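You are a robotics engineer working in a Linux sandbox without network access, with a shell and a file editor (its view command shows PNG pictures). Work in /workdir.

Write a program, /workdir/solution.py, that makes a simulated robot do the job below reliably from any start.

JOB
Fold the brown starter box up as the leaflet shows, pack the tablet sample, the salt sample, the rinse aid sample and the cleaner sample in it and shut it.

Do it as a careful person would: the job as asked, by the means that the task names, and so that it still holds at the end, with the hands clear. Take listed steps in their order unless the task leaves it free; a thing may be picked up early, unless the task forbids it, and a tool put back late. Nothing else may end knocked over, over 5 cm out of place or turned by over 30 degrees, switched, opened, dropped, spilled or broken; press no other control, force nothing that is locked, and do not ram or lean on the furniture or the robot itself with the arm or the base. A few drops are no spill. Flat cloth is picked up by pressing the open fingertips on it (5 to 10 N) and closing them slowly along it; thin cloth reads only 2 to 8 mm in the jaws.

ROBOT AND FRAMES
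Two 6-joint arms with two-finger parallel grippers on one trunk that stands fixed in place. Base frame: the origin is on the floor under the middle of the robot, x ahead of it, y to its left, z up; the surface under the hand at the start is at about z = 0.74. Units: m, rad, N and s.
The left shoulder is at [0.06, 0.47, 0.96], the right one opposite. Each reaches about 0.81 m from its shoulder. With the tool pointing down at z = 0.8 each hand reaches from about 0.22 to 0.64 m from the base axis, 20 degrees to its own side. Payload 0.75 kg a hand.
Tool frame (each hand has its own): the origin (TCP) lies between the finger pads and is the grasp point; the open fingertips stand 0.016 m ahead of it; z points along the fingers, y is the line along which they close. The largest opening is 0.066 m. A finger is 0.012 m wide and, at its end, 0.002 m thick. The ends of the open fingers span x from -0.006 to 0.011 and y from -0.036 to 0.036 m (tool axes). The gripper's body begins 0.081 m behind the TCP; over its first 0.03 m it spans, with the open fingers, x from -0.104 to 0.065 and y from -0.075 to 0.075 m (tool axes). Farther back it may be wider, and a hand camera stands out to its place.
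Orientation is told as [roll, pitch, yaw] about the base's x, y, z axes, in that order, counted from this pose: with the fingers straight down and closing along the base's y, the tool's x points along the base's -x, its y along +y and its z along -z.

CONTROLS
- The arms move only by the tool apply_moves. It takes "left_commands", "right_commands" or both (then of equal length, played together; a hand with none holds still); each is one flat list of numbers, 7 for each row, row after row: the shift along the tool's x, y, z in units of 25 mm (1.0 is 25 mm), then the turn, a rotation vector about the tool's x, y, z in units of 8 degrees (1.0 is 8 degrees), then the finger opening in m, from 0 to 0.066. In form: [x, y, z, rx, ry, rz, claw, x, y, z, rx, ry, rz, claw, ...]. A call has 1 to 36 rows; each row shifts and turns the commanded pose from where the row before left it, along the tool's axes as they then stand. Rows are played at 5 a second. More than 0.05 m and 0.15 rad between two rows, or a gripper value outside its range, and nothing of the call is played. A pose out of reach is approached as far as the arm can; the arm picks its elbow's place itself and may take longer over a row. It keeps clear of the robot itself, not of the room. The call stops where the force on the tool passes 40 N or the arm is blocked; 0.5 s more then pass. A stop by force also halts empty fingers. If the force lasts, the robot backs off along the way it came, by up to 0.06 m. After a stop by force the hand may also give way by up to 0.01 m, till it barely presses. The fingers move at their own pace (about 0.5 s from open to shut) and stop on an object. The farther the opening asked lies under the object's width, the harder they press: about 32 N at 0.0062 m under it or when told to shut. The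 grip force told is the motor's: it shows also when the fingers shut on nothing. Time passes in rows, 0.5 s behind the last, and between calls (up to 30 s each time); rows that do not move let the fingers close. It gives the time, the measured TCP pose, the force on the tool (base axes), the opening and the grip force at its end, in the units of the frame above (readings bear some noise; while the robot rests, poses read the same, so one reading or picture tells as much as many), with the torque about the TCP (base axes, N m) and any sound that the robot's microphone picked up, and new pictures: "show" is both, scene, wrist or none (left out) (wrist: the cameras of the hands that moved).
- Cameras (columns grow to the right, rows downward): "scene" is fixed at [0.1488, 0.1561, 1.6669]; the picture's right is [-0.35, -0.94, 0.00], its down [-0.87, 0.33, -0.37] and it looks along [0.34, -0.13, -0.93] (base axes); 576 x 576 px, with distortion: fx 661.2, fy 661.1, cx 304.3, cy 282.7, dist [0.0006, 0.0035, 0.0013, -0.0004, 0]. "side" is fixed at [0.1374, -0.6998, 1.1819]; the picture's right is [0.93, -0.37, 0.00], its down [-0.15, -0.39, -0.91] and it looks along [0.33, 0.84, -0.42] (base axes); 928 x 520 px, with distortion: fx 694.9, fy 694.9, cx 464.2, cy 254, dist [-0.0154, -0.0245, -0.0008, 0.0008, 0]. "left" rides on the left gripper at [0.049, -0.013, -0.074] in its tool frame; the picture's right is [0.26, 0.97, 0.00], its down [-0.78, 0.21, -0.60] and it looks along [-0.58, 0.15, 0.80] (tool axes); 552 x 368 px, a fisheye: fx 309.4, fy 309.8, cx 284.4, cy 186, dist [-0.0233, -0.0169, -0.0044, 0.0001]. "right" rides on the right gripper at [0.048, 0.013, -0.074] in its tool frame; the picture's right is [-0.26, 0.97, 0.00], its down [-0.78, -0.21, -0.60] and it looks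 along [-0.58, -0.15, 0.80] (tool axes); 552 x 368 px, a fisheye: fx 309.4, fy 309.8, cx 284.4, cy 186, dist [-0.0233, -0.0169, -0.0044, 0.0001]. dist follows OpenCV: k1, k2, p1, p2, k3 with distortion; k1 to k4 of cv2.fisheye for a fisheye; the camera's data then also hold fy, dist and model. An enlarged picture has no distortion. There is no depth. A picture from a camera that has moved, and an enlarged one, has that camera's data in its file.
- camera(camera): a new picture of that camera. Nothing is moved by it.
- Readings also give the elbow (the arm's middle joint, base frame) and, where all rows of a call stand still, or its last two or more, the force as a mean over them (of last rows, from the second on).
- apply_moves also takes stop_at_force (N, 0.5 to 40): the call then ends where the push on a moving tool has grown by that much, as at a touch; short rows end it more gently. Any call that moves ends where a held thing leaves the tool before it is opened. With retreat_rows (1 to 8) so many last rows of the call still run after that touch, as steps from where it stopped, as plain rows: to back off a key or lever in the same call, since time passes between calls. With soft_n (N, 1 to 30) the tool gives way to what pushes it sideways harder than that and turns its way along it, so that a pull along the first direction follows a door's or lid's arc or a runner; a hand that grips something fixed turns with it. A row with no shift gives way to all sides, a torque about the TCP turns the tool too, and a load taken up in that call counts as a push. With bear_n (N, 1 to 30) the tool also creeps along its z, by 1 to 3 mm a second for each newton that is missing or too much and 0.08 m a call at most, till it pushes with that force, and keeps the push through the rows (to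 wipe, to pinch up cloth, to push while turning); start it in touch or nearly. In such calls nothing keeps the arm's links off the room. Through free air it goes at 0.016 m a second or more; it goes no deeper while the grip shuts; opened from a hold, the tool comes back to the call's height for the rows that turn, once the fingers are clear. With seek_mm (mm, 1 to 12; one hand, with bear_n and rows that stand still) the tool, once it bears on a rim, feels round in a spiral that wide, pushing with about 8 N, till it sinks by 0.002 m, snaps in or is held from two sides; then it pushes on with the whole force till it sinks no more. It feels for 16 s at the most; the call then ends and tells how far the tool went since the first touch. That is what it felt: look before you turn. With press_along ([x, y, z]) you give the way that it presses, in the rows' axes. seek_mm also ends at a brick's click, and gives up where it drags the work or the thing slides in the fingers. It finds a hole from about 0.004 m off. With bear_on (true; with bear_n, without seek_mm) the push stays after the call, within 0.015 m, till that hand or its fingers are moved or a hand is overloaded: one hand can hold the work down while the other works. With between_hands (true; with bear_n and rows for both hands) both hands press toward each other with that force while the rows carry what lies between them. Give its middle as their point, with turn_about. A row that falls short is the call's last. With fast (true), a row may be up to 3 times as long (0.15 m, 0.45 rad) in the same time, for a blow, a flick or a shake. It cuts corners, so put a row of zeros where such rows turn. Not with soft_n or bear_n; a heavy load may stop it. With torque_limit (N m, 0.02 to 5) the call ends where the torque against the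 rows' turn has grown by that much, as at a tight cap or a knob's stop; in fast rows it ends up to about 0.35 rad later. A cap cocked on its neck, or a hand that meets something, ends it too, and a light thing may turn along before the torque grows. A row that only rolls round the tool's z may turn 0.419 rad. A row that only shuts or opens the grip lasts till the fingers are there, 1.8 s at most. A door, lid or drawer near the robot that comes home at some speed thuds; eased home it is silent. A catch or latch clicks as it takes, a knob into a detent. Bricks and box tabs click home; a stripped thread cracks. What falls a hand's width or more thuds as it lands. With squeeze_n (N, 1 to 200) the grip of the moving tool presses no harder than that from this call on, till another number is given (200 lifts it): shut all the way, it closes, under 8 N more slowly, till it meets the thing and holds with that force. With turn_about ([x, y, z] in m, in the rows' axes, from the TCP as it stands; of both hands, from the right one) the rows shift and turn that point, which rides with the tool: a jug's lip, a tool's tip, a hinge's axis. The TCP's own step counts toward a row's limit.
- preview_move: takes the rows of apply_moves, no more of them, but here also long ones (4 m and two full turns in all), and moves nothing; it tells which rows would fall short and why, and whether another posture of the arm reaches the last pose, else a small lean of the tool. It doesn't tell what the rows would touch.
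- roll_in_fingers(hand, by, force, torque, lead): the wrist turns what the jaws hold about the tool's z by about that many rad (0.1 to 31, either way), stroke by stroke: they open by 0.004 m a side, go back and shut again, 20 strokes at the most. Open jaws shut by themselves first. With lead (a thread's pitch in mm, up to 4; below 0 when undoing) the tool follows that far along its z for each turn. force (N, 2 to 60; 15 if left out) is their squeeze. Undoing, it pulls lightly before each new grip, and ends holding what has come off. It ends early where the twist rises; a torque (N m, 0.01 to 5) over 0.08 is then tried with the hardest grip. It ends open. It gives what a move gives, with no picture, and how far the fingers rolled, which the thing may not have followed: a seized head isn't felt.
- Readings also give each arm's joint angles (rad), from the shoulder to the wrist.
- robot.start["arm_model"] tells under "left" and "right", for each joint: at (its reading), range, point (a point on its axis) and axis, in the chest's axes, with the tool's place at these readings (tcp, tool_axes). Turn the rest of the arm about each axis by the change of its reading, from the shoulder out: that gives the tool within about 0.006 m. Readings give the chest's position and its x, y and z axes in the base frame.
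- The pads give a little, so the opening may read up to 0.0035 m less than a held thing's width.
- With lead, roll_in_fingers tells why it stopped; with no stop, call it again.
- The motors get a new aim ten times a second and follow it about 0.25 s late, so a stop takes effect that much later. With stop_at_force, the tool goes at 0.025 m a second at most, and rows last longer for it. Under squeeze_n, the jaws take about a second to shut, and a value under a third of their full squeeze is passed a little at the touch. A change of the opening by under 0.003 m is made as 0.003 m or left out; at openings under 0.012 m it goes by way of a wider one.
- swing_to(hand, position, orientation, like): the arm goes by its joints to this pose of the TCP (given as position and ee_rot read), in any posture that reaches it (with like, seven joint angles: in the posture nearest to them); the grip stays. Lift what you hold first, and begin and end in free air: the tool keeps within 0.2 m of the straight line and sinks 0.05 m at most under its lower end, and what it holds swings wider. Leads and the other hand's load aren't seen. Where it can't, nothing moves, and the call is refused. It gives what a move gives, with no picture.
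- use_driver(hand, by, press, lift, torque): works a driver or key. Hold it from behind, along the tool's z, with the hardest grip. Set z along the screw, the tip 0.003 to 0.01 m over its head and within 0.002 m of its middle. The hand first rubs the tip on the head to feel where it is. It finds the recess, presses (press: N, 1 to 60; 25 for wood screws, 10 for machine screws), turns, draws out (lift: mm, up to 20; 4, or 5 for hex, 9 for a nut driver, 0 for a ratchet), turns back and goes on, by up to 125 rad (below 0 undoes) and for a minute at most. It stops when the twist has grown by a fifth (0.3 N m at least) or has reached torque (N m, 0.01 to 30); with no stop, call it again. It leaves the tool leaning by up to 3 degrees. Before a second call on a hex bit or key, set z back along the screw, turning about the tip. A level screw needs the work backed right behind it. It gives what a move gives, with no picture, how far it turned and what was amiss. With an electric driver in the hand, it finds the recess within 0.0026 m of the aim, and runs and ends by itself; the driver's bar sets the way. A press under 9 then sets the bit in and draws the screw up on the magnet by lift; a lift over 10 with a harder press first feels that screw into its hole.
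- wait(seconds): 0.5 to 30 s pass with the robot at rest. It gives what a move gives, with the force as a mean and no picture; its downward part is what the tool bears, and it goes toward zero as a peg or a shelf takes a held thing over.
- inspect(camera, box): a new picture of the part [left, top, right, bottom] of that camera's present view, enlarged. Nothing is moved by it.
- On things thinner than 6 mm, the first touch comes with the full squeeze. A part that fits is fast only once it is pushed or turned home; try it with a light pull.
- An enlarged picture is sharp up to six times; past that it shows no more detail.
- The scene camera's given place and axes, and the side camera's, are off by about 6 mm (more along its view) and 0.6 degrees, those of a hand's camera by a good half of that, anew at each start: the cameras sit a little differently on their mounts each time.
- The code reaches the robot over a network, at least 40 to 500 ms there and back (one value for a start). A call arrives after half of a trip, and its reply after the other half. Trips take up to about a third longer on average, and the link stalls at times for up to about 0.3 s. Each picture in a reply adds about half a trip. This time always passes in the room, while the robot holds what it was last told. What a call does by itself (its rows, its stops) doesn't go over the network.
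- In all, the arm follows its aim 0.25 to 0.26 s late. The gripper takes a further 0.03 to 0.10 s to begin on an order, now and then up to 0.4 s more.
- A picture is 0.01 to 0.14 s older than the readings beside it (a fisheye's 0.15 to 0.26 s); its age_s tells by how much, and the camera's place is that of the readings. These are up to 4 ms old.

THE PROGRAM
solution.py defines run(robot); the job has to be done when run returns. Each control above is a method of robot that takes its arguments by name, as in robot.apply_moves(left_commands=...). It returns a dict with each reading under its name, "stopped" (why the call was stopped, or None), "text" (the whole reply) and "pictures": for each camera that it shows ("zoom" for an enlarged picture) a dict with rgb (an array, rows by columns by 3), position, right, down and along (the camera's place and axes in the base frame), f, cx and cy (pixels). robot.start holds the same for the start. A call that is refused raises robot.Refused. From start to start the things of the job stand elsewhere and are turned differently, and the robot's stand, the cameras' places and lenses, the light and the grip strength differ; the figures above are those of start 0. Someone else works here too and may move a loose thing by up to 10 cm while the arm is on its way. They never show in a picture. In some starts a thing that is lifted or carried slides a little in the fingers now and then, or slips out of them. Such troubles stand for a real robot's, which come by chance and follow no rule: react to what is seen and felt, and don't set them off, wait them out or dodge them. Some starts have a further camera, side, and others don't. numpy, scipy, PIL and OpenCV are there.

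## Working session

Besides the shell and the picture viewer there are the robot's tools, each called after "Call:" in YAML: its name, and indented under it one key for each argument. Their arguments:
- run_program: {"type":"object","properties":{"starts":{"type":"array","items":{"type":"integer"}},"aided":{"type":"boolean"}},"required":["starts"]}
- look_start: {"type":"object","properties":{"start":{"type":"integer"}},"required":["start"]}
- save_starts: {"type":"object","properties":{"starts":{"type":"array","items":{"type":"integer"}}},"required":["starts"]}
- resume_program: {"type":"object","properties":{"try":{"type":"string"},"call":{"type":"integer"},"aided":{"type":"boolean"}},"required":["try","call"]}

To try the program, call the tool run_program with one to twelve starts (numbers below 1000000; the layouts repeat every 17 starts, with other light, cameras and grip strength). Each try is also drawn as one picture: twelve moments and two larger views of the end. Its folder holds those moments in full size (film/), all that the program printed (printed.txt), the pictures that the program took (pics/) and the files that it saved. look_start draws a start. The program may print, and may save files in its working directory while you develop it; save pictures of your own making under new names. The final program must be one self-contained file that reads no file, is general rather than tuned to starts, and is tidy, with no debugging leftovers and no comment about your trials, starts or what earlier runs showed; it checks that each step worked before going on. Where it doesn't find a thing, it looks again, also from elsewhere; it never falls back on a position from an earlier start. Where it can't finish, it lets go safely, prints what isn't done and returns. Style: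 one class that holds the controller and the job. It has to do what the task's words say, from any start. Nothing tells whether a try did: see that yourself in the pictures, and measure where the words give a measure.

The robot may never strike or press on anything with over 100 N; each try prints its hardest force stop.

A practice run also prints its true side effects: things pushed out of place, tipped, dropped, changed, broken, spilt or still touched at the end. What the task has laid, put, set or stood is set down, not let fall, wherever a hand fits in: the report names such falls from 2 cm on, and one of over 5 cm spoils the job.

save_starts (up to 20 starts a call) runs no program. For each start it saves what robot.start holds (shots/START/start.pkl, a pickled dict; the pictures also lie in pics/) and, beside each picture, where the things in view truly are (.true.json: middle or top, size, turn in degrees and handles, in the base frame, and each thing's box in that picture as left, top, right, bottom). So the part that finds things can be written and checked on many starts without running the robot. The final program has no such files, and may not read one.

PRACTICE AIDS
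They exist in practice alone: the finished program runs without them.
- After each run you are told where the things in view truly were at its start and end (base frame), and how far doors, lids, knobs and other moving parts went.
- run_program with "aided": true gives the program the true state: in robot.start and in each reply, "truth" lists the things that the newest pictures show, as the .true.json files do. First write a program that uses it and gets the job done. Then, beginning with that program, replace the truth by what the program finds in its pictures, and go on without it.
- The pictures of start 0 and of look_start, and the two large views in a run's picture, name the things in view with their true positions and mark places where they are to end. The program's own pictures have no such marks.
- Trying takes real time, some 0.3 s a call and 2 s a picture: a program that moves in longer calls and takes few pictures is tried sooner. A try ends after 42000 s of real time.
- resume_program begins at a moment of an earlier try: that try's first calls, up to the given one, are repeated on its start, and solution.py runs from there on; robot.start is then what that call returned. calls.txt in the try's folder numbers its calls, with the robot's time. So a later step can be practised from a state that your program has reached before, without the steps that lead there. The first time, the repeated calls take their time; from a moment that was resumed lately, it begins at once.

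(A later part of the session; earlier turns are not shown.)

View /workdir/runs/120_start1012/film.png

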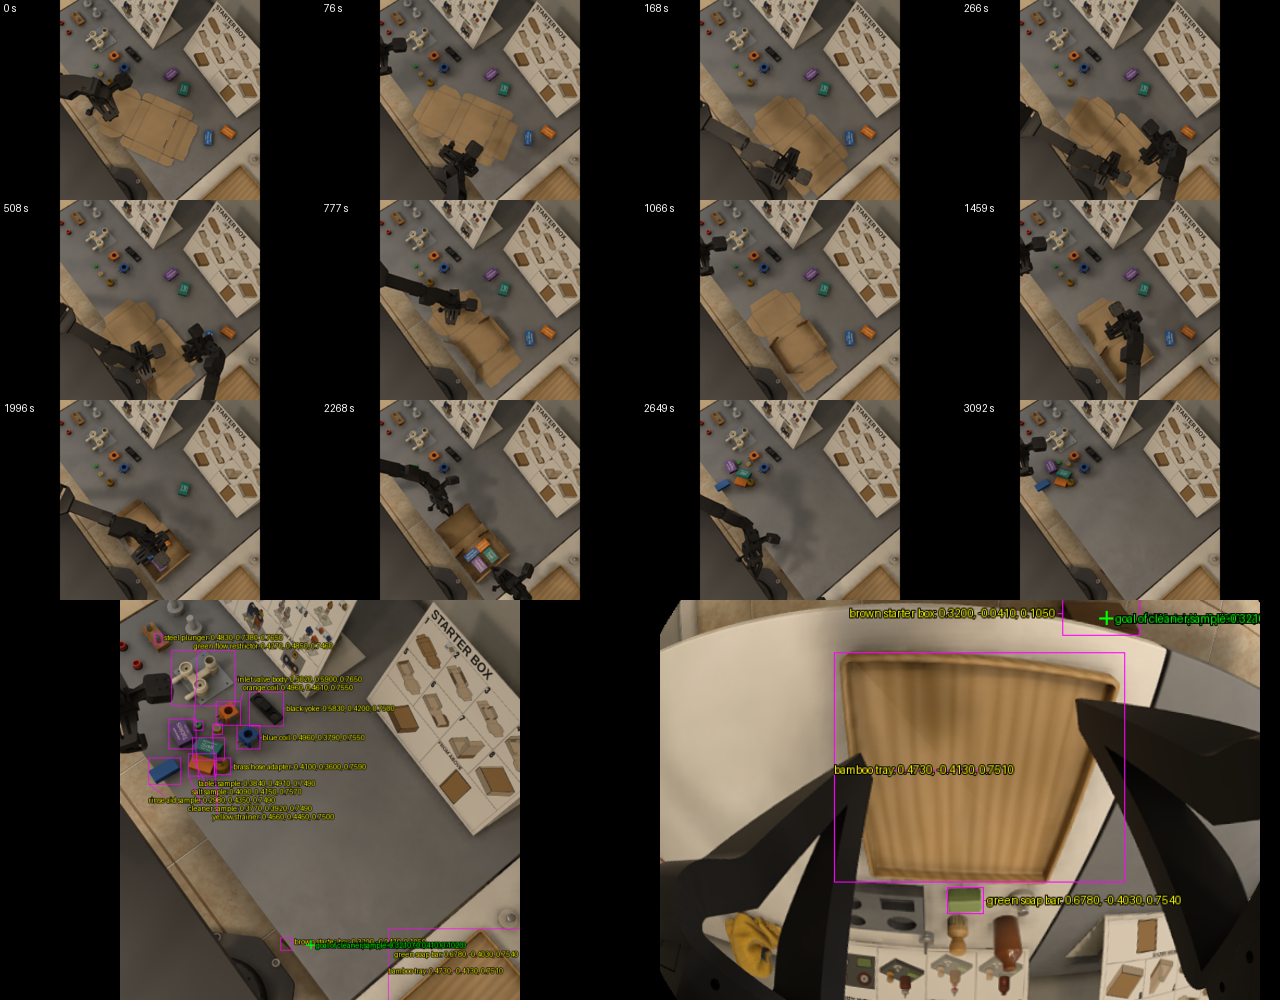

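```bash
cd /workdir && ls && wc -l src/* && cat src/40_fold*
```

```text
dev
exp
pics
runs
shots
solution.py
src
start0
view
   194 src/10_head.py
   202 src/20_arm.py
   152 src/25_plan.py
   523 src/30_vision.py
   125 src/35_things.py
   460 src/40_fold.py
   206 src/50_pack.py
   201 src/60_job.py
  2063 total

    # ------------------------------------------------------------------ folding

    def near(self):
        """The sign of the box's x on the side toward the robot."""
        return 1 if np.cos(self.yaw()) < 0 else -1

    def front_hand(self):
        return "left" if self.near() > 0 else "right"

    def lid_hand(self):
        return OTHER[self.front_hand()]

    def angle(self, name):
        return self.estimate[SLOTS[name]][0] / DEG

    def expect(self, angles):
        """Set some panels of the model to the angles (degrees) that a move should leave; the next look corrects them."""
        for name, angle in angles.items():
            self.estimate[SLOTS[name]] = angle * DEG

    def crease(self, name, along):
        """A point on a panel's crease, with the level direction from the panel toward it."""
        _, pivot, axis, _, _ = PANELS[name]
        spot = np.where(np.array(axis) == 0, pivot, along)
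        return self.on_box(*spot, CARD / 2), about_z(self.yaw()) @ np.array([-axis[1], axis[0], 0.0]) * -1

    def drag(self, goal, spots):
        """Slide the box to a place (x, y, yaw) with one shut fingertip of each hand."""
        start = self.estimate[SLOTS["box"]].copy()
        change = np.r_[goal[:2] - start[:2], wrap(goal[2] - start[2])]
        press, tools, poses = -UP * 5.0, {}, {hand: [(self.aim[hand], 0.0)] for hand in HANDS}

        def at(share, spot):
            x, y, yaw = start + change * share
            return np.array([x, y, TABLE]) + about_z(yaw) @ np.array([*spot, CARD + 0.5]) * MM

        for hand, spot in spots.items():
            options, card, arm = [], self.obstacles(), self.arm_points(OTHER[hand], poses[OTHER[hand]][:1])
            for tilt in range(5, 46, 5):
                for roll in range(-90, 91, 45):
                    tool = attitude(self.bearing(hand, at(0.5, spot)), tilt, roll)
                    lacks = self.crowding(hand, self.posture(hand, at(0, spot), tool), 0.0, card, arm)
                    options.append((abs(tilt - 15) / 10 + abs(roll) / 45 + 2 * lacks.sum(), 0,
                                    [(at(share, spot), tool, 0.0, FREE) for share in (0, 1)]))
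            _, stops, poses[hand] = self.choose(hand, options)
            point, tools[hand], _, _ = stops[0]
            self.come_down(hand, (point + UP * 0.008, tools[hand], 0.0, FREE))
            self.settle(hand, 1.5 * MM)
            self.play({hand: self.line_track(hand, [(point + UP * 0.002, tools[hand], 0.0, FREE),
                                                    (point, tools[hand], 0.0, press)], 0.003)})
        # The arms give by some millimetres before the card follows.
        offset = {hand: (self.tip(hand) - at(0, spot)) * [1, 1, 0] + unit(at(1, spot) - at(0, spot))
                  * min(0.008, np.linalg.norm(at(1, spot) - at(0, spot))) for hand, spot in spots.items()}
        count = 2 + int(max(np.linalg.norm(at(1, spot) - at(0, spot)) for spot in spots.values()) / 0.005)
        self.play({hand: [(self.posture(hand, at(share, spot) + offset[hand], tools[hand]), 0.0, press)
                          for share in np.linspace(0, 1, count)[1:]] for hand, spot in spots.items()})
        for _ in range(3):
            miss = {hand: (at(1, spot) + offset[hand] - self.tip(hand)) * [1, 1, 0] for hand, spot in spots.items()}
            if max(np.linalg.norm(value) for value in miss.values()) < 0.003:
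                break
            self.play({hand: self.line_track(hand, [(self.tip(hand, 0, self.aim[hand]) + miss[hand], tools[hand], 0.0,
                                                     press)], 0.003) for hand in spots})
        self.play({hand: self.line_track(hand, [(self.tip(hand), tools[hand], 0.0, press)], 0.004) for hand in spots})
        self.estimate[SLOTS["box"]] = start + change
        for hand in spots:
            self.withdraw(hand)

    def prying_stops(self, hand, hinge, edge, top):
        """The attitudes in which one fingertip can stand on the table at a flat edge and rise with it about a hinge."""
        inward, length, options = unit((hinge - edge) * [1, 1, 0]), np.linalg.norm((hinge - edge)[:2]), []
        for flip in (1, -1):
            for tilt in (22, 16, 10):
                for lean in range(-40, 41, 4):
                    tool = straddling(inward, tilt, lean, flip)
                    foot = np.r_[hinge[:2], TABLE + abs(tool[2] @ [4.8, 0, 0.4]) * MM]
                    options.append((abs(tilt - 16) / 3 + abs(lean) / 12, -flip,
                                    [(foot + self.swept(inward, angle)[0] * length, tool, 0.05, FREE)
                                     for angle in (0, 1, 2, *np.arange(4, top + 1, 2))]))
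        return self.rate(hand, options, self.obstacles(self.carried("front")))

    def pry(self, hand, hinge, edge, spots, top, force):
        """Break a crease of the flat card: butt an edge far from it against a fingertip, and lift that by friction."""
        other, inward = OTHER[hand], unit((hinge - edge) * [1, 1, 0])
        _, finger, stops, poses = self.prying_stops(hand, hinge, edge, top)
        start, tool, width, _ = stops[0]
        poses += [(q + 2 * force * self.tip_jacobian(hand, q).T @ inward / STIFFNESS, width) for q, _ in poses]
        shove = unit((self.hold_down(other, spots, poses, 12, (0.0,)) - start) * [1, 1, 0])
        self.come_down(hand, (start - inward * 0.005 + UP * 0.008, tool, width, FREE), finger)
        self.settle(hand)
        held, press = self.aim[other], self.push[other]

        def both(rows):
            """Each row: the fingertip's place, and its push ahead and up. The holding hand pushes against it."""
            self.play({hand: [(self.posture(hand, point, tool, finger, width), width, shove * ahead + UP * up)
                              for point, ahead, up in rows],
                       other: [(held, 0.0, press - shove * ahead * 0.65) for _, ahead, _ in rows]})

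        rows = [(start - inward * 0.004 + UP * height, 0, up) for height, up in ((0.004, 0), (0.001, 0), (0, -2), (0, -5))]
        rows += [(start, force * share, -5) for share in (0.2, 0.4, 0.6, 0.8, 1, 1, 1, 1, 1)]
        both(rows)
        both([(start, force, up) for up in (-4, -3, -2, -1, 0)])
        arc = [(point, force, force * (0.25 - (point - hinge)[2] / ((hinge - point) @ inward))) for point, _, _, _ in stops[1:]]
        both(arc)
        self.reply = self.robot.wait(seconds=2)
        self.note_step()
        both(arc[::-2][:-3] + [(arc[5][0], force * share, 0) for share in (0.7, 0.4, 0.1, 0)])
        self.withdraw(hand, -inward * 0.012)
        self.withdraw(other)

    def tilt_box(self, name, along, walls, top):
        """Break a flat panel's crease: hold the panel down, take a side wall in the jaws and tilt the box about that crease."""
        hand, plans = self.front_hand(), []
        hinge, inward = self.crease(name, along)
        for wall in walls:
            grip = self.on_panel(wall, 114 if wall.endswith("+") else -114, -15 if name.startswith("side") else 15)
            options = []
            for flip in (1, -1):
                for lean in range(-44, 45, 4):
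                    tool = straddling(self.crease(wall, 0)[1], 90 - self.angle(wall), lean, flip)
                    stops = []
                    for angle in np.linspace(0, top, 13):
                        swing = turn(np.cross(inward, UP) * angle * DEG)
                        stops.append((hinge + swing @ (grip - hinge) + UP * angle / top * 0.004, swing @ tool, 0.0, FREE))
                    options.append((abs(lean) / 12, 0, stops))
            plans.append((*self.rate(hand, options, self.obstacles([wall])), wall))
        _, _, stops, poses, wall = min(plans, key=lambda plan: plan[0])
        spot = self.in_box(hinge - inward * 0.008)[:2]
        self.hold_down(OTHER[hand], [(0, spot)], poses, 12, (0.0,))
        point, tool, _, _ = stops[0]
        self.come_down(hand, (point - tool[:, 2] * 0.035, tool, 0.036, FREE))
        self.settle(hand)
        self.glide(hand, point)
        self.set_width(hand, 0.0, squeeze_n=200)
        self.doubtful = [wall, name]
        self.trace(hand, stops[2::2], most=1.0)
        self.reply = self.robot.wait(seconds=2)
        self.note_step()
        self.play({hand: self.line_track(hand, stops[-2:4:-1])})
        self.withdraw(OTHER[hand])
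        self.play({hand: self.line_track(hand, stops[4::-1])})
        self.set_width(hand, 0.03)
        self.expect({name: 0.6 * (top - 14)})
        self.withdraw(hand, -tool[:, 2] * 0.035)

    @staticmethod
    def swept(inward, angle):
        """Along a panel that is folded by an angle, and the way that it moves on."""
        c, s = np.cos(angle * DEG), np.sin(angle * DEG)
        return UP * s - inward * c, UP * c + inward * s

    def lifting_stops(self, hinge, inward, edge, tool, width):
        """Stops at which the flat of the outer finger takes a raised edge along till its panel is steep."""
        reach = edge - hinge
        length, first = np.linalg.norm(reach), np.arctan2(reach[2], -reach @ inward) / DEG
        down = unit(tool[:, 2] - np.cross(inward, UP) * (np.cross(inward, UP) @ tool[:, 2]))
        below = min(0.013, (edge[2] - TABLE - 0.002 - abs(tool[2] @ [0.0048, 0, 0.0004])) / -down[2])
        stops = [(edge + down * below - inward * 0.013, tool, width, FREE)]
        for angle in (first, *np.arange(first + 12, 65, 18), max(72, first + 5)):
            outward, forward = self.swept(inward, angle)
            bite = np.interp(angle, (20, 60), (4.5, 1.0))
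            push = forward * (angle > first) * 1.5 - outward * bite
            stops.append((hinge + outward * length + down * below, tool, width, push))
        return stops

    def fold_over(self, hand, name, along, edge, peak, spots, dwell=8.0, width=0.03):
        """Lift a cracked panel by its edge and press it far over, for it to stand up when it has sprung back."""
        hinge, inward = self.crease(name, along)
        radius, options = np.linalg.norm(edge - hinge) - 0.012, []
        for flip in (1, -1):
            for tilt in (28, 22, 16, 10):
                for lean in range(-40, 41, 4):
                    stops = self.lifting_stops(hinge, inward, edge, straddling(inward, tilt, lean, flip), width)
                    for angle in (*np.arange(95, peak - 5, 22), peak, peak):
                        outward, forward = self.swept(inward, angle)
                        stops.append((hinge + outward * radius - forward * 0.003, straddling(inward, min(tilt, 15), lean, flip),
                                      width, forward * (0.04 + angle / 2000) / radius))
                    options.append(((28 - tilt) / 3 + abs(lean) / 12, -flip, stops))
        finger, stops, poses = self.choose(hand, options, self.obstacles(self.carried(name)))
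        self.hold_down(OTHER[hand], spots, poses)
        self.come_down(hand, stops[0], finger)
        self.settle(hand)
        self.doubtful = [part for part in self.carried(name) if part != "inner"]
        self.glide(hand, *stops[1], 0.003, finger)
        self.trace(hand, stops[2:], finger, 0.004)
        self.reply = self.robot.wait(seconds=dwell)
        self.expect({name: 0.6 * (peak - 12)})
        self.withdraw(hand, UP * 0.025 - inward * 0.02)
        self.withdraw(OTHER[hand])

    def carried(self, name):
        """A panel and all that hang on it."""
        return [name] + [other for child in FOLDS if PANELS[child][0] == name for other in self.carried(child)]

    def on_panel(self, name, x, y):
        shift, axes = self.panel_frames()[name]
        return shift + axes @ [x * MM, y * MM, 0]

    def fold_ear(self, hand, name, spots, peak=135, dwell=4.0):
        """Turn an ear far round into the box. It is pushed low down, lest its side wall give way instead."""
        sign, end = (1 if name.endswith("+") else -1), (-1 if name.startswith("ear") else 1)
        shift, axes = self.panel_frames()[PANELS[name][0]]
        outward, along = about_z(self.yaw()) @ [sign, 0, 0], about_z(self.yaw()) @ [0, end, 0]
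        first, options = self.angle(name), []

        def stop(angle, way, flip, width, force):
            c, s = np.cos(angle * DEG), np.sin(angle * DEG)
            forward = axes @ [0, -end * s, c]
            point = shift + axes @ np.array([sign * 100, end * (68 + 44 * c), 44 * s]) * MM - forward * 0.002
            point[2] = TABLE + np.interp(angle, (first, peak), (19, 10)) * MM
            y = unit(np.cross(way, np.cross(UP, forward))) * flip
            return point, np.stack([np.cross(y, way), y, way], 1), width, forward * force

        for out in (6, 10, 14):
            for lean in (15, 20, 25, 30, 35):
                way = unit(-UP - outward * np.tan(out * DEG) - along * np.tan(lean * DEG))
                for flip in (1, -1):
                    stops = [stop(first - 16, way, flip, 0.04, 0), stop(first, way, flip, 0.025, 0.3)]
                    stops += [stop(angle, way, flip, 0.016, 0.8) for angle in (*np.linspace(first, peak, 7)[1:], peak)]
                    finger = -1 if stops[1][1][:, 1] @ outward < 0 else 1
                    options.append((abs(out - 10) / 3 + abs(lean - 25) / 5, finger, stops))
        finger, stops, poses = self.choose(hand, options, self.obstacles([name, PANELS[name][0]]))
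        self.hold_down(OTHER[hand], spots, poses)
        self.doubtful = self.carried(PANELS[name][0])
        self.come_down(hand, stops[0], finger)
        self.trace(hand, stops[1:], finger, most=3.0)
        self.expect({name: 0.58 * peak})
        self.reply = self.robot.wait(seconds=dwell)
        self.glide(hand, *stops[-4][:2], width=0.02, finger=finger)
        self.withdraw(hand, -stops[-4][1][:, 2] * 0.04)
        self.withdraw(OTHER[hand])

    def hold_wall(self, hand, places, poses):
        """Take a side wall between the jaws and hold it upright, leaning away from the other hand in the given poses."""
        plans, arm = [], self.arm_points(OTHER[hand], poses)
        for name in ("side+", "side-"):
            options = []
            for along in places:
                hinge, inward = self.crease(name, along)
                top = hinge + self.swept(inward, (self.angle(name) + 90) / 2)[0] * 0.045
                points = top - UP * 0.016, hinge + UP * 0.029 - inward * 0.0025
                for flip in (1, -1):
                    for lean in range(-48, 49, 4):
                        tool = straddling(inward, 0, lean, flip)
                        slant = -tool[1, 2] * SIDE[hand]
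                        if slant > 0.3:
                            options.append((abs(slant - 0.55) * 20 + abs(along - places[0]) / 5, 0,
                                            [(point, tool, 0.036, FREE) for point in points]))
            plans.append(self.rate(hand, options, self.obstacles(self.carried(name)), arm))
        (point, tool, width, _), (upright, _, _, _) = min(plans, key=lambda plan: plan[0])[2]
        self.come_down(hand, (point + UP * 0.03, tool, width, FREE))
        self.settle(hand)
        self.glide(hand, point)
        self.set_width(hand, 0.0, squeeze_n=200)
        self.glide(hand, upright, step=0.002)
        self.glide(hand, upright, push=-UP * 9)

    def release_wall(self, hand):
        self.play({hand: [(self.aim[hand], 0.0, FREE), (self.aim[hand], 0.03, FREE), (self.aim[hand], 0.03, FREE)]})
        self.withdraw(hand)

    def is_rolled(self, least):
        return self.angle("top") + self.angle("inner") > least

    def rolling_stops(self):
        """The inner finger's way over the front wall and down: y, z, tilt, opening, and its push ahead and up."""
        inward = self.crease("front", 0)[1]
        if self.is_rolled(70):
            # A rolled wall that has sprung back is first righted by the outer finger.
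            first = min(self.angle("front"), 84)
            way = [(-29.5 - radius * np.cos(angle * DEG), 42 + max(5, radius * np.sin(angle * DEG)), 45, 60, 0, 0)
                   for radius, angle in zip((50, 38, 38, 38), (first - 18, *np.linspace(first - 4, 84, 3)))]
            way += [(-37, 56, 25, 45, 0.5, 0), (-39, 43, 14, 40, 0.5, -2), (-39, 35, 8, 39, 0, -3)]
        else:
            _, y, z = self.in_box(self.on_panel("inner", 0, -165.5))
            way = [(min(y - 20, -112), min(z - 12, 72), 28, 48, 0, 0), (-98, 74, 28, 48, 1, 0), (-78, 77, 28, 48, 1.5, 0),
                   (-62, 78, 28, 48, 2, 0), (-49, 72, 28, 52, 2, -1), (-41, 62, 25, 56, 1.5, -2),
                   (-38, 51, 20, 58, 0.5, -2.5), (-39, 43, 15, 58, 0.5, -3), (-39, 35, 10, 50, 0, -3)]
        way += [(-39, 27, 3, 39, 0, -3), (-40, 19, -5, 37, 0, -2), (-42, 13, -12, 37, 0, -1)]
        options = [(abs(lean) / 12, flip,
                    [(self.on_box(0, y, z), straddling(inward, tilt, lean, flip), width * MM, inward * on + UP * up)
                     for y, z, tilt, width, on, up in way]) for flip in (1, -1) for lean in range(-18, 19, 6)]
        return self.choose(self.front_hand(), options, self.obstacles(self.carried("front")))

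    def roll_front(self):
        """Roll the wall top and the inner wall over the ears, squeeze the tabs over their slots and press them home.

        A side wall is held upright: it stops the front wall from leaning in and swinging the ears into the way."""
        hand, inward = self.front_hand(), self.crease("front", 0)[1]
        finger, stops, poses = self.rolling_stops()
        self.hold_wall(OTHER[hand], (15, 25), poses)
        self.doubtful = ["side+", "side-", "rear+", "rear-", "front", "top", "inner", "ear+", "ear-"]
        self.come_down(hand, stops[0], finger)
        self.play({hand: [(self.aim[hand], stops[0][2], FREE)]}, squeeze_n=200)
        self.trace(hand, stops[1:], finger)

        def clamp(tilt, order):
            tool = turn(np.cross(inward, UP) * (tilt + 12) * DEG) @ stops[-1][1]
            point = self.on_box(0, -73, 47) + straddling(inward, tilt, 0, 1)[:, 2] * 0.032
            goal = self.posture(hand, point, tool, -finger, max(order, 0.011))
            self.play({hand: [(q, order, FREE) for q in np.linspace(self.aim[hand], goal, 4)[[1, 2, 3, 3, 3]]]})
            return tool

        # The squeeze takes the tabs over their slots; tilting the shut jaws then drags the inner wall down.
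        upright = [clamp(*setting) for setting in ((-12, 0.03), (-6, 0.025), (1, 0), (1, 0))][-1]
        wall = self.tip(hand) * [1, 1, 0] + UP * TABLE - inward * 0.001
        for tilt in (-6, -12, -16, -20):
            if self.clicks < 2:
                clamp(tilt, 0)
                self.note_clamp(hand, tilt)
        self.set_width(hand, 0.03)
        self.play({hand: self.line_track(hand, [(wall + UP * height, upright, 0.03, FREE) for height in (0.025, 0.06)])})
        if self.clicks < 2:
            self.set_width(hand, 0.0)
            self.settle(hand)
            self.glide(hand, wall + UP * 0.05, step=0.003)
            for force in (6, 12, 18, 24):
                if self.clicks < 2:
                    self.play({hand: [(self.aim[hand], 0.0, -UP * force)] * 3})
        if self.clicks >= 2:
            self.doubtful = ["side+", "side-", "rear+", "rear-"]
        self.expect({"side+": 89, "side-": 89, "ear+": 90, "ear-": 90, "front": 90, "top": 80, "inner": 99})
        self.withdraw(hand)
        self.release_wall(OTHER[hand])

    def note_clamp(self, hand, tilt):
        pass

    # ------------------------------------------------------------------ the lid

    def raise_back(self, top):
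        """Lift the lid by a wing, which turns between the pads, till the back wall's crease has given way."""
        hand, options, kept = self.lid_hand(), [], self.estimate.copy()
        shapes = np.linspace((self.angle("back"), self.angle("lid")), (top, max(0.2 * top, 0.7 * self.angle("lid"))), 8)
        for name, sign in (("wing+", 1), ("wing-", -1)):
            path, self.estimate = [], kept.copy()
            for back, lid in shapes:
                self.expect({"back": back, "lid": lid})
                axes = self.panel_frames()[name][1]
                path.append((self.on_panel(name, sign * 103, 170), axes[:, 0] * -sign, axes[:, 1], axes[:, 2], back + lid))
            for flip in (1, -1):
                for slip in (0.67, 0.75, 0.83):
                    stops = []
                    for point, root, along, normal, angle in path:
                        lean = (10 + slip * angle) * DEG
                        way = root * np.cos(lean) - along * np.sin(lean)
                        stops.append((point, np.stack([np.cross(normal * flip, way), normal * flip, way], 1), 0.0, along * 1.0))
                    options += [((slip - 0.67) * 12, 0, stops), ((slip - 0.67) * 12 + 30, 0, stops[:-1])]
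        self.estimate = kept
        _, stops, poses = self.choose(hand, options)
        # The full tray is held down by a light press on a sample, as near to where it is lifted as there is room.
        height, lifted = min(size[2] for _, size in self.samples.values()), self.in_box(stops[-1][0])
        spots = [self.in_box(np.r_[place[:2], TABLE] + about_z(place[2])[:, 0] * shift)[:2]
                 for place, size in self.samples.values() for shift in (-0.014, 0, 0.014) if size[2] == height]
        spots = [((lifted[1] - y) / 8 + abs(lifted[0] - x) / 20, (x, y)) for x, y in spots]
        self.expect({"back": top, "lid": shapes[-1, 1] + 7})
        try:
            self.hold_down(OTHER[hand], spots, poses, 10, (0.012,), CARD + height)
        finally:
            self.estimate = kept
        self.doubtful = ["back", "lid"]
        point, tool, _, _ = stops[0]
        self.come_down(hand, (point - tool[:, 2] * 0.03, tool, 0.04, FREE))
        self.settle(hand)
        self.glide(hand, point)
        self.set_width(hand, 0.0, squeeze_n=8)
        self.trace(hand, stops[1:], most=2.0)
        self.reply = self.robot.wait(seconds=4)
        self.trace(hand, [(point, tool, width, FREE) for point, tool, width, _ in stops[-2:-4:-1]], most=1.0)
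        self.set_width(hand, 0.04)
        self.withdraw(hand, -stops[-3][1][:, 2] * 0.04)
        self.expect({"back": 0.4 * top, "lid": max(4, self.angle("lid"))})
        self.withdraw(OTHER[hand])

    def on_lid(self, angle, radius, height):
        """A point (mm) beside the lid, when the back wall is upright and the lid folded by an angle; and the way it shuts."""
        hinge, inward = self.crease("back", 0)
        outward, forward = self.swept(inward, 90 + angle)
        return hinge + UP * 0.045 + (outward * radius - forward * height) * MM, forward

    def lowering_stops(self):
        """One finger pushes the back wall up and the lid far over; the other finger ends behind the back wall."""
        hinge, inward = self.crease("back", 0)
        reach = self.on_panel("lid", 0, 249.5) - hinge
        first = np.arctan2(reach[2], -reach @ inward) / DEG
        options = []
        for flip in (1, -1):
            for lean in range(-24, 25, 6):
                tool = straddling(inward, 48, lean, flip)
                ramp = (inward * np.sin(20 * DEG) - UP * np.cos(20 * DEG)) * 0.028 - inward * 0.003
                stops = [(hinge + reach + ramp - inward * back, tool, 0.02, FREE) for back in (0.025, 0.005)]
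                for angle in np.linspace(first, 66, 4)[1:]:
                    outward, forward = self.swept(inward, angle)
                    stops.append((hinge + outward * 0.177 + ramp, tool, 0.02, forward * 0.4 - outward * 0.5))
                outward, forward = self.swept(inward, 82)
                stops.append((hinge + outward * 0.14 - forward * 0.003, tool, 0.03, forward * 0.5))
                for angle, radius in ((10, 82), (22, 64), (35, 54), (47, 48), (57, 48), (64, 48), (64, 48)):
                    point, forward = self.on_lid(angle, radius, 2.5)
                    stops.append((point, straddling(inward, 44, lean, flip), 0.057, forward * 70 / radius))
                options.append((abs(lean) / 8, flip, stops))
        return self.choose(self.lid_hand(), options)

    def tucking_stops(self, arm):
        """From the top of the front wall round the flap; then one finger on the lid and one bending the flap in.

        It is the finger's back that rests on the narrow wall: its tip could dig in."""
        inward = self.crease("front", 0)[1]
        round_flap = [(-60, 48, 55, 0), (-65, 53, 55, 0), (-100, 62, 50, 0), (-95, 125, 35, 0), (-40, 150, 15, 40)]
        tuck = [(48, 25, 66, 0), (62, 25, 66, 0), (67, 25, 66, 0), (67, 32, 50, 0.6), (67, 40, 38, 1.4), (72, 40, 38, 1.4),
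                (77.5, 40, 38, 1.4), (78.5, 28, 46, 0), (80, 15, 60, 0), (85, 12, 62, 0), (90, 10, 62, 0)]
        options = []
        for flip in (1, -1):
            for lean in range(-24, 25, 6):
                stops = [(self.on_box(0, y, z), straddling(inward, tilt, lean, flip), width * MM, FREE)
                         for y, z, tilt, width in round_flap]
                for angle, tilt, width, squeeze in tuck:
                    point, forward = self.on_lid(angle, 98, 2)
                    stops.append((point, straddling(inward, tilt - 90 + max(angle, 67), lean, flip), width * MM,
                                  forward * 0.6 * (angle > 62) + inward * squeeze))
                options.append((abs(lean) / 6, flip, stops))
        return self.choose(self.front_hand(), options, self.clutter, arm)

    def shut_lid(self):
        """Fold the lid down, tuck the springy flap in behind the front wall, and press the lid home."""
        front, rear, inward = self.front_hand(), self.lid_hand(), self.crease("front", 0)[1]
        pusher, lowering, poses = self.lowering_stops()
        finger, stops, _ = self.tucking_stops(self.arm_points(rear, poses[-1:]))
        point, tool, _, _ = stops[0]
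        self.come_down(front, (point + UP * 0.008, tool, 0.0, FREE))
        self.settle(front)
        self.play({front: self.line_track(front, [(point + UP * 0.001, tool, 0.0, FREE), (point, tool, 0.0, -UP * 2),
                                                  (point, tool, 0.0, -UP * 5)], 0.003)})
        self.doubtful = ["back", "lid"]
        self.come_down(rear, lowering[0], pusher)
        self.trace(rear, lowering[1:], pusher, most=2.0)
        self.play({front: self.line_track(front, stops[:2], 0.002, finger)})
        self.note_step()
        self.play({front: self.line_track(front, stops[2:6], 0.012, finger)})
        self.settle(front)
        self.note_step()
        self.note_lid()
        self.trace(front, stops[6:], finger, 0.004, most=2.5)
        self.expect({"back": 88, "lid": 92, "flap": 86, "rear+": 89, "rear-": 89, "wing+": 92, "wing-": 92})
        self.reply = self.robot.wait(seconds=8)
        self.withdraw(rear, UP * 0.01 + inward * 0.015)
        self.withdraw(front)

    def press_lid(self):
        """Press down a lid whose flap is in, but perhaps not all the way."""
        self.expect({"back": 88, "lid": 92})
        self.doubtful = ["back", "lid"]
        self.hold_down(self.front_hand(), [(0, (0, -40))], [(self.aim[self.lid_hand()], OPEN)], 6, height=49)
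        self.reply = self.robot.wait(seconds=5)
        self.withdraw(self.front_hand())

    def note_step(self):
        pass

    def note_lid(self):
        pass
```

```bash
cd /workdir && cat src/25_plan* src/60_job*
```

```text
    def trace(self, hand, stops, finger=0, step=0.005, most=5.0, extra=FREE):
        """Lead a fingertip from stop to stop against a load; what it lags is made up by a push of at most so many N."""
        for point, tool, width, push in stops:
            self.glide(hand, point, tool, width, push + extra, step, finger)
            slope = self.tip_jacobian(hand, self.aim[hand])
            lag = point - self.tip(hand, finger, width=width)
            extra = extra + 0.7 * np.linalg.solve(slope / STIFFNESS @ slope.T, lag)
            extra = extra * min(1.0, most / (np.linalg.norm(extra) + 1e-9))
        return extra

    def come_down(self, hand, stop, finger=0):
        """Swing to above a stop and lower the fingertip to it."""
        point, tool, width, _ = stop
        above = np.r_[point[:2], max(point[2] + 0.03, TABLE + HOVER)]
        self.set_width(hand, width)
        self.swing(hand, self.posture(hand, above, tool, finger, width))
        self.glide(hand, point, tool, finger=finger, step=0.012)

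    def withdraw(self, hand, way=FREE):
        """Ease the push, then leave by a shift and upward, and park."""
        tool, width = self.chain(hand, self.aim[hand])[1], self.width[hand]
        here = self.tip(hand, 0, self.aim[hand], width)
        clear = here + way + UP * 0.004
        above = np.r_[clear[:2], max(clear[2] + 0.03, TABLE + HOVER)]
        track = [(self.aim[hand], width, self.push[hand] * share) for share in (0.5, 0.0)]
        track += self.line_track(hand, [(clear, tool, width, FREE), (above, tool, width, FREE)], 0.012, start=track[-1])
        self.play({hand: track})
        self.park(hand)

    def park(self, hand):
        if np.abs(self.aim[hand] - self.parked(hand)).max() > 0.01:
            self.swing(hand, self.parked(hand))

    def back_off(self):
        """Let go of whatever the hands hold or press, and take them out of the way."""
        for hand in sorted(HANDS, key=lambda hand: np.linalg.norm(self.push[hand])) * 2:
            try:
                if self.tip(hand)[2] < TABLE + 0.19:
                    self.set_width(hand, min(self.reply[hand + "_width"] + 0.012, OPEN))
                    self.withdraw(hand, -self.chain(hand, self.aim[hand])[1][:, 2] * 0.03)
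                self.park(hand)
            except (Setback, self.robot.Refused):
                self.start_afresh(hand)

    # ------------------------------------------------------------------ keeping clear

    @staticmethod
    def panel_grids():
        """Points all over each panel."""
        grids = {}
        for name, (_, _, _, corners, _) in PANELS.items():
            corners = np.array(corners, np.float32)
            spans = [np.linspace(low, high, 2 + int((high - low) / 8)) for low, high in zip(corners.min(0), corners.max(0))]
            grids[name] = np.array([(x, y, 0) for x in spans[0] for y in spans[1]
                                    if cv2.pointPolygonTest(corners, (float(x), float(y)), True) > -0.5]) * MM
        return grids

    def card_points(self, skip=()):
        """Points on those panels that stand up from the table."""
        points = np.vstack([shift + self.grids[name] @ axes.T
                            for name, (shift, axes) in self.panel_frames().items() if name not in skip])
        return points[points[:, 2] > TABLE + 0.007]

    def arm_points(self, hand, poses):
        """Points all over an arm in some poses of (joints, opening)."""
        shares = np.array([0.0, 0.25, 0.5])[:, None, None, None]
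        points = np.vstack([(part[:, None] * shares + part * (1 - shares)).reshape(-1, 3)
                            for q, width in poses for part in self.arm_parts(hand, q, width)[:-1]])
        return np.unique(np.round(points / 0.008), axis=0) * 0.008

    def gap(self, hand, q, width, points):
        """About how far a hand is from the nearest of some points."""
        tcp, tool, _, _ = self.chain(hand, q)
        local = (points - tcp) @ tool
        local = local[np.linalg.norm(local + [0, 0, 0.1], axis=1) < 0.16]
        if not len(local):
            return 0.04
        local[:, 1] = np.abs(local[:, 1])
        fingers = ((local - [0, width / 2, 0]) @ FINGER_FACES[:, :3].T + FINGER_FACES[:, 3]).max(1).min()
        blocks = np.maximum(HAND_BLOCKS[:, 0] - local[:, None], local[:, None] - HAND_BLOCKS[:, 1]).max(2).min()
        return min(fingers, blocks)

    def crowding(self, hand, q, width, card, arm):
        """By how many mm a hand lacks room from the table, the trunk, points on the card and points on the other arm."""
        tcp, tool, _, _ = self.chain(hand, q)
        body = tcp + np.vstack([part[4:] if len(part) > 8 else part for part in self.hand_parts(width)]) @ tool.T
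        lacks = [TABLE + 0.012 - body[:, 2].min(),
                 0.008 + np.minimum(TRUNK_FRONT - body[:, 0], TRUNK_TOP - body[:, 2]).max(),
                 0.006 - self.gap(hand, q, width, card), 0.022 - self.gap(hand, q, width, arm)]
        return np.maximum(lacks, 0) / MM

    def overreach(self, hand, q):
        """By how many degrees the shoulder would pass its stop, which is what limits the reach."""
        return max(0, q[1] - self.estimate[SLOTS[hand]][1] - JOINT_HIGH[1]) / DEG

    def strain(self, hand, q):
        """By how many degrees joints come too near their ends."""
        excess = np.maximum(np.maximum(EASY_LOW - q, q - EASY_HIGH), 0).sum() / DEG
        return excess + excess ** 2 / 10 + 20 * self.overreach(hand, q)

    def rate(self, hand, options, card=None, arm=None):
        """Of options (cost, finger, stops), the one that the arm reaches best and with room to spare, and its poses."""
        card, arm = (np.zeros((0, 3)) if points is None else points for points in (card, arm))
        rated = []
        for cost, finger, stops in options:
            keys = [stops[i] for i in np.unique(np.linspace(0, len(stops) - 1, 5).round().astype(int))]
            poses = [(self.posture(hand, point, tool, finger, width), width) for point, tool, width, _ in keys]
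            cost += np.abs(np.diff([q for q, _ in poses], axis=0)).max(initial=0) // 2.6 * 100
            rated.append((cost + max(self.strain(hand, q) for q, _ in poses), finger, stops, poses))
        best = (np.inf,)
        for cost, finger, stops, poses in sorted(rated, key=lambda entry: entry[0]):
            if cost >= best[0]:
                break
            lacks = np.max([self.crowding(hand, q, width, card, arm) for q, width in poses], 0)
            if cost + 2 * lacks.sum() < best[0]:
                best = cost + 2 * lacks.sum(), finger, stops, poses, lacks
        self.note_choice(hand, *best)
        return best[:4]

    def choose(self, hand, options, card=None, arm=None):
        cost, *choice = self.rate(hand, options, card, arm)
        if cost > WORST_COST:
            raise Setback(f"the {hand} hand has no good way there")
        return choice

    def note_choice(self, hand, cost, finger, stops, poses, lacks):
        pass

    def bearing(self, hand, point):
        """The heading from a shoulder to a point, in degrees."""
        return np.arctan2(*(point - SHOULDER[hand])[1::-1]) / DEG

    def hold_down(self, hand, spots, poses, force=13.0, widths=(OPEN, 0.035, 0.01), height=CARD):
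        """Press the box on the table with both fingertips, clear of the other hand in the given poses."""
        options = []
        for cost, spot in spots:
            point = self.on_box(*spot, height)
            for veer in range(-90, 91, 15):
                for tilt in range(0, 46, 5):
                    tool = attitude(self.bearing(hand, point) + veer, tilt)
                    corner = UP * abs(tool[2] @ [4.8, 0, 0.4]) * MM
                    options += [(cost + abs(veer) / 30 + abs(tilt - 20) / 10 + (OPEN - width) * 60, 0,
                                 [(point + corner, tool, width, FREE)]) for width in widths]
        card = self.obstacles(SAMPLES if height > CARD else ())
        _, stops, _ = self.choose(hand, options, card, self.arm_points(OTHER[hand], poses))
        point, tool, width, _ = stops[0]
        self.come_down(hand, (point + UP * 0.008, tool, width, FREE))
        self.settle(hand, 1.5 * MM)
        self.play({hand: [(self.posture(hand, point + UP * above, tool), width, -UP * force * share)
                          for above, share in ((0.004, 0), (0.001, 0), (0, 0.15), (0, 0.4), (0, 0.7), (0, 1))]})
        return point

    # ------------------------------------------------------------------ the job

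    def attempt(self, *what):
        """How often something has been tried before; it counts as tried once more."""
        self.tries[what] += 1
        self.last_try = what
        return self.tries[what] - 1

    def stayed_down(self, name):
        return self.last_try == ("fold", name) and self.angle(name) < 25

    def lies_flat(self, name):
        """Whether a panel's crease has to be broken, or broken further, before its edge can be lifted."""
        return self.angle(name) < 9 or self.stayed_down(name)

    def persist(self, what, done, act, *details, moves=14):
        """Make one move after another, with a look after each, till the step is seen to be done."""
        for _ in range(moves):
            if done():
                return
            try:
                act(*details)
            except (Setback, self.robot.Refused) as setback:
                print(f"{what}: {setback}")
                self.back_off()
            self.check()
        if not done():
            raise Unfinished(what)

    def better_place(self, x, y, front_room, lid_room, slack=0.012, inset=0.05):
        """A place for the box, square to the robot and near x, y (y toward its front); None if the box lies about there.

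        It leaves some room beyond both ends, and its middle lies at least by the inset within the table's edge."""
        side, place = self.near(), self.estimate[SLOTS["box"]]
        x = max(x, self.table_edge + inset + 0.005)
        beside = side * self.clutter[np.abs(self.clutter[:, 0] - x) < 0.14, 1]
        low, high = beside[beside < -0.1].max(initial=-1) + lid_room, beside[beside > 0.1].min(initial=1) - front_room
        low, high = min(low, (low + high) / 2), max(high, (low + high) / 2)
        goal = np.array([x, side * np.clip(y, low, high), np.pi * (side > 0)])
        if (abs(place[0] - x) < slack and abs(place[1] - goal[1]) < 2 * slack and abs(wrap(place[2] - goal[2])) < 7.5 * slack
                and low - slack < side * place[1] < high + slack and place[0] > self.table_edge + inset):
            return None
        return goal

    def bring(self, *where, **limits):
        """Slide the box to a better place, if there is one, and tell whether there was."""
        goal = self.better_place(*where, **limits)
        if goal is not None:
            on_lid = next((y for y in (175, 155, 135) if self.on_box(0, y, 0)[0] > self.table_edge + 0.015), 95)
            self.drag(goal, {self.front_hand(): (0, -90 if self.angle("front") < 5 else 10), self.lid_hand(): (0, on_lid)})
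        return goal is not None

    def pry_side(self, name):
        """Break the first side's crease by lifting the opposite side's edge, with the hand that reaches it best."""
        sign, plans = (1 if name.endswith("+") else -1), []
        for hand, end in ((self.front_hand(), -1), (self.lid_hand(), 1)):
            hinge, edge = self.on_box(sign * 91.5, end * 45, 0), self.on_box(-sign * 136.5, end * 45, 0)
            spots = [(beside / 4, (sign * 99, end * (45 - beside))) for beside in (0, 15, 30)]
            plans.append((self.prying_stops(hand, hinge, edge, 38)[0], hand, hinge, edge, spots))
        self.doubtful = ["side+", "side-"]
        self.pry(*min(plans, key=lambda plan: plan[0])[1:], 38, (3.8, 4.5, 3.2)[self.attempt("crack", name) % 3])
        self.expect({name: 13})

    def raise_side(self, name, x):
        sign, opposite = (1, "side-") if name.endswith("+") else (-1, "side+")
        first = self.lies_flat(name) and self.angle(opposite) < 60
        if first:
            x = max(np.clip(self.on_box(0, 0, 0)[0], 0.37, 0.385), self.table_edge + BEARING_INSET)
            if not self.bring(x, 0.035 + max(0, x - 0.385), 0.22, 0.3, inset=BEARING_INSET):
                self.pry_side(name)
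            return
        if self.bring(x, 0.035, 0.22, 0.3):
            return
        if self.lies_flat(name):
            return self.tilt_box(name, 35, [opposite], min(38 + 4 * self.attempt("crack", name), 48))
        spots = [(abs(y + 10) / 8 + abs(x - 30) / 30, (-sign * x, y)) for x in (0, 25) for y in (-20, 0, 20, 40)]
        self.fold_over(self.front_hand(), name, -35, self.on_panel(name, sign * 136.5, -35),
                       min(160 + 6 * self.attempt("fold", name), 175), spots)
        self.expect({ear: -22 for ear in self.carried(name)[1:]})

    def turn_ear(self, name, x):
        hand, end = (self.front_hand(), -1) if name.startswith("ear") else (self.lid_hand(), 1)
        if not self.bring(x, 0.01, 0.22, 0.3):
            spots = [(abs(y) / 20 + abs(x) / 30, (x, -end * y)) for x in (-25, 0, 25) for y in (0, 20, 40)]
            self.fold_ear(hand, name, spots, min(140 + 5 * end + 8 * self.attempt("fold", name), 155))

    def close_front(self):
        hand = self.front_hand()
        raised = self.is_rolled(70) or self.angle("front") > 30
        if self.bring(0.395, 0.01, 0.22, 0.3, 0.03 if raised else 0.012, inset=0.1):
            return
        if raised:
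            self.attempt("roll")
            self.roll_front()
        elif self.on_panel("inner", 0, -165.5)[2] < TABLE + 0.0095 or self.stayed_down("front"):
            self.doubtful = ["front", "top"]
            self.pry(hand, self.on_box(0, -71.5, 0), self.on_box(0, -165.5, 0),
                     [(abs(y - 10) / 8, (0, y)) for y in range(0, 41, 10)], 34, (6, 7, 5)[self.attempt("crack", "front") % 3])
            self.expect({"front": 8})
        else:
            self.attempt("fold", "front")
            self.fold_over(hand, "front", 0, self.on_panel("inner", 0, -165.5), 100,
                           [(abs(y + 10) / 8, (0, y)) for y in range(-10, 31, 10)], 4)

    def front_is_closed(self):
        return self.angle("front") > 80 and self.is_rolled(165) and (self.clicks >= 2 or self.tries["roll",] > 4)

    def raise_wing(self, name, x):
        sign, hand = (1 if name.endswith("+") else -1), self.lid_hand()
        if self.bring(x, 0.07, 0.095, 0.335, inset=BEARING_INSET - 0.005 if sign == self.near() else 0.05):
            return
        if self.lies_flat(name):
            return self.tilt_box(name, 190, ["side-" if sign > 0 else "side+"], min(42 + 3 * self.attempt("crack", name), 48))
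        spots = [(abs(x - 20) / 10 + abs(y - 170) / 15, (-sign * x, y)) for x in (-20, 0, 25, 50) for y in range(130, 176, 15)]
        self.fold_over(hand, name, 196, self.on_panel(name, sign * 124.5, 196),
                       min(163 + 8 * self.attempt("fold", name), 180), spots)

    def raise_flap(self):
        """The flap is left short of square: its spring against the front wall is what holds the lid shut."""
        hand = self.lid_hand()
        if self.bring(0.385, 0.055, 0.095, 0.335):
            return
        if self.lies_flat("flap"):
            return self.tilt_box("flap", 0, ["side+", "side-"], min(40 + 3 * self.attempt("crack", "flap"), 46))
        spots = [(abs(x) / 10 + abs(y - 180) / 15, (x, y)) for x in (-25, 0, 25) for y in range(130, 176, 15)]
        self.fold_over(hand, "flap", 0, self.on_panel("flap", 0, 286),
                       min(115 + 8 * self.attempt("fold", "flap"), 135), spots, 4)

    def pack_sample(self, name):
        try:
            if name in self.samples:
                self.pack(name)
        except (Setback, self.robot.Refused) as setback:
            print(f"packing the {name} sample: {setback}")
            self.back_off()
        self.find_sample(name)

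    def is_shut(self, least):
        return self.angle("back") + self.angle("lid") > least

    def close_lid(self):
        if self.is_shut(150):
            self.attempt("press")
            self.press_lid()
        elif self.angle("back") > 22:
            self.shut_lid()
        else:
            self.fill()
            self.raise_back(70)

    def survey_table(self):
        for name in SAMPLES:
            self.find_sample(name)
        view = self.look("scene")
        self.find_table_edge(view)
        self.map_clutter(view)

    def fold_tray(self):
        near, far = ("+", "-")[::self.near()]
        for name, x in (("side" + near, 0.42), ("side" + far, 0.355)):
            self.persist("raising the side walls", lambda: self.angle(name) > 85, self.raise_side, name, x)
        for name, x in (("ear" + far, 0.355), ("rear" + far, 0.355), ("ear" + near, 0.412), ("rear" + near, 0.412)):
            self.persist("turning the ears in", lambda: self.angle(name) > 62, self.turn_ear, name, x)
        self.persist("rolling the front wall over", self.front_is_closed, self.close_front)

    def fold_lid(self):
        near, far = ("+", "-")[::self.near()]
        for name, x in (("wing" + near, 0.4), ("wing" + far, 0.365)):
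            self.persist("raising the lid's wings", lambda: self.angle(name) > 89, self.raise_wing, name, x)
        self.persist("raising the lid's flap", lambda: self.angle("flap") > 50, self.raise_flap)
        where = 0.382, 0.055, 0.095, 0.28, 0.014
        self.persist("sliding the box within reach", lambda: self.better_place(*where) is None, self.bring, *where)

    def fill(self):
        self.survey_table()
        left_out = []
        for name in SAMPLES:
            try:
                self.persist(f"packing the {name} sample", lambda: self.is_packed(name), self.pack_sample, name)
            except Unfinished as step:
                left_out.append(str(step))
        if left_out:
            raise Unfinished(" and ".join(left_out))

    def shut(self):
        self.persist("shutting the lid", lambda: self.is_shut(171 if self.last_try == ("press",) else 177),
                     self.close_lid, moves=8)

    def work(self):
        stages = [("finding the blank", self.calibrate), ("finding the samples", self.survey_table),
                  ("folding the tray", self.fold_tray), ("folding the lid's wings and flap", self.fold_lid),
                  ("packing the samples", self.fill), ("shutting the box", self.shut)]
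        for number, (_, stage) in enumerate(stages):
            try:
                stage()
            except (Unfinished, Setback, self.robot.Refused) as trouble:
                self.back_off()
                print(f"Gave up at {trouble}. Not done: {', '.join(what for what, _ in stages[number:])}.")
                return
        print("The box is folded, packed and shut.")
```

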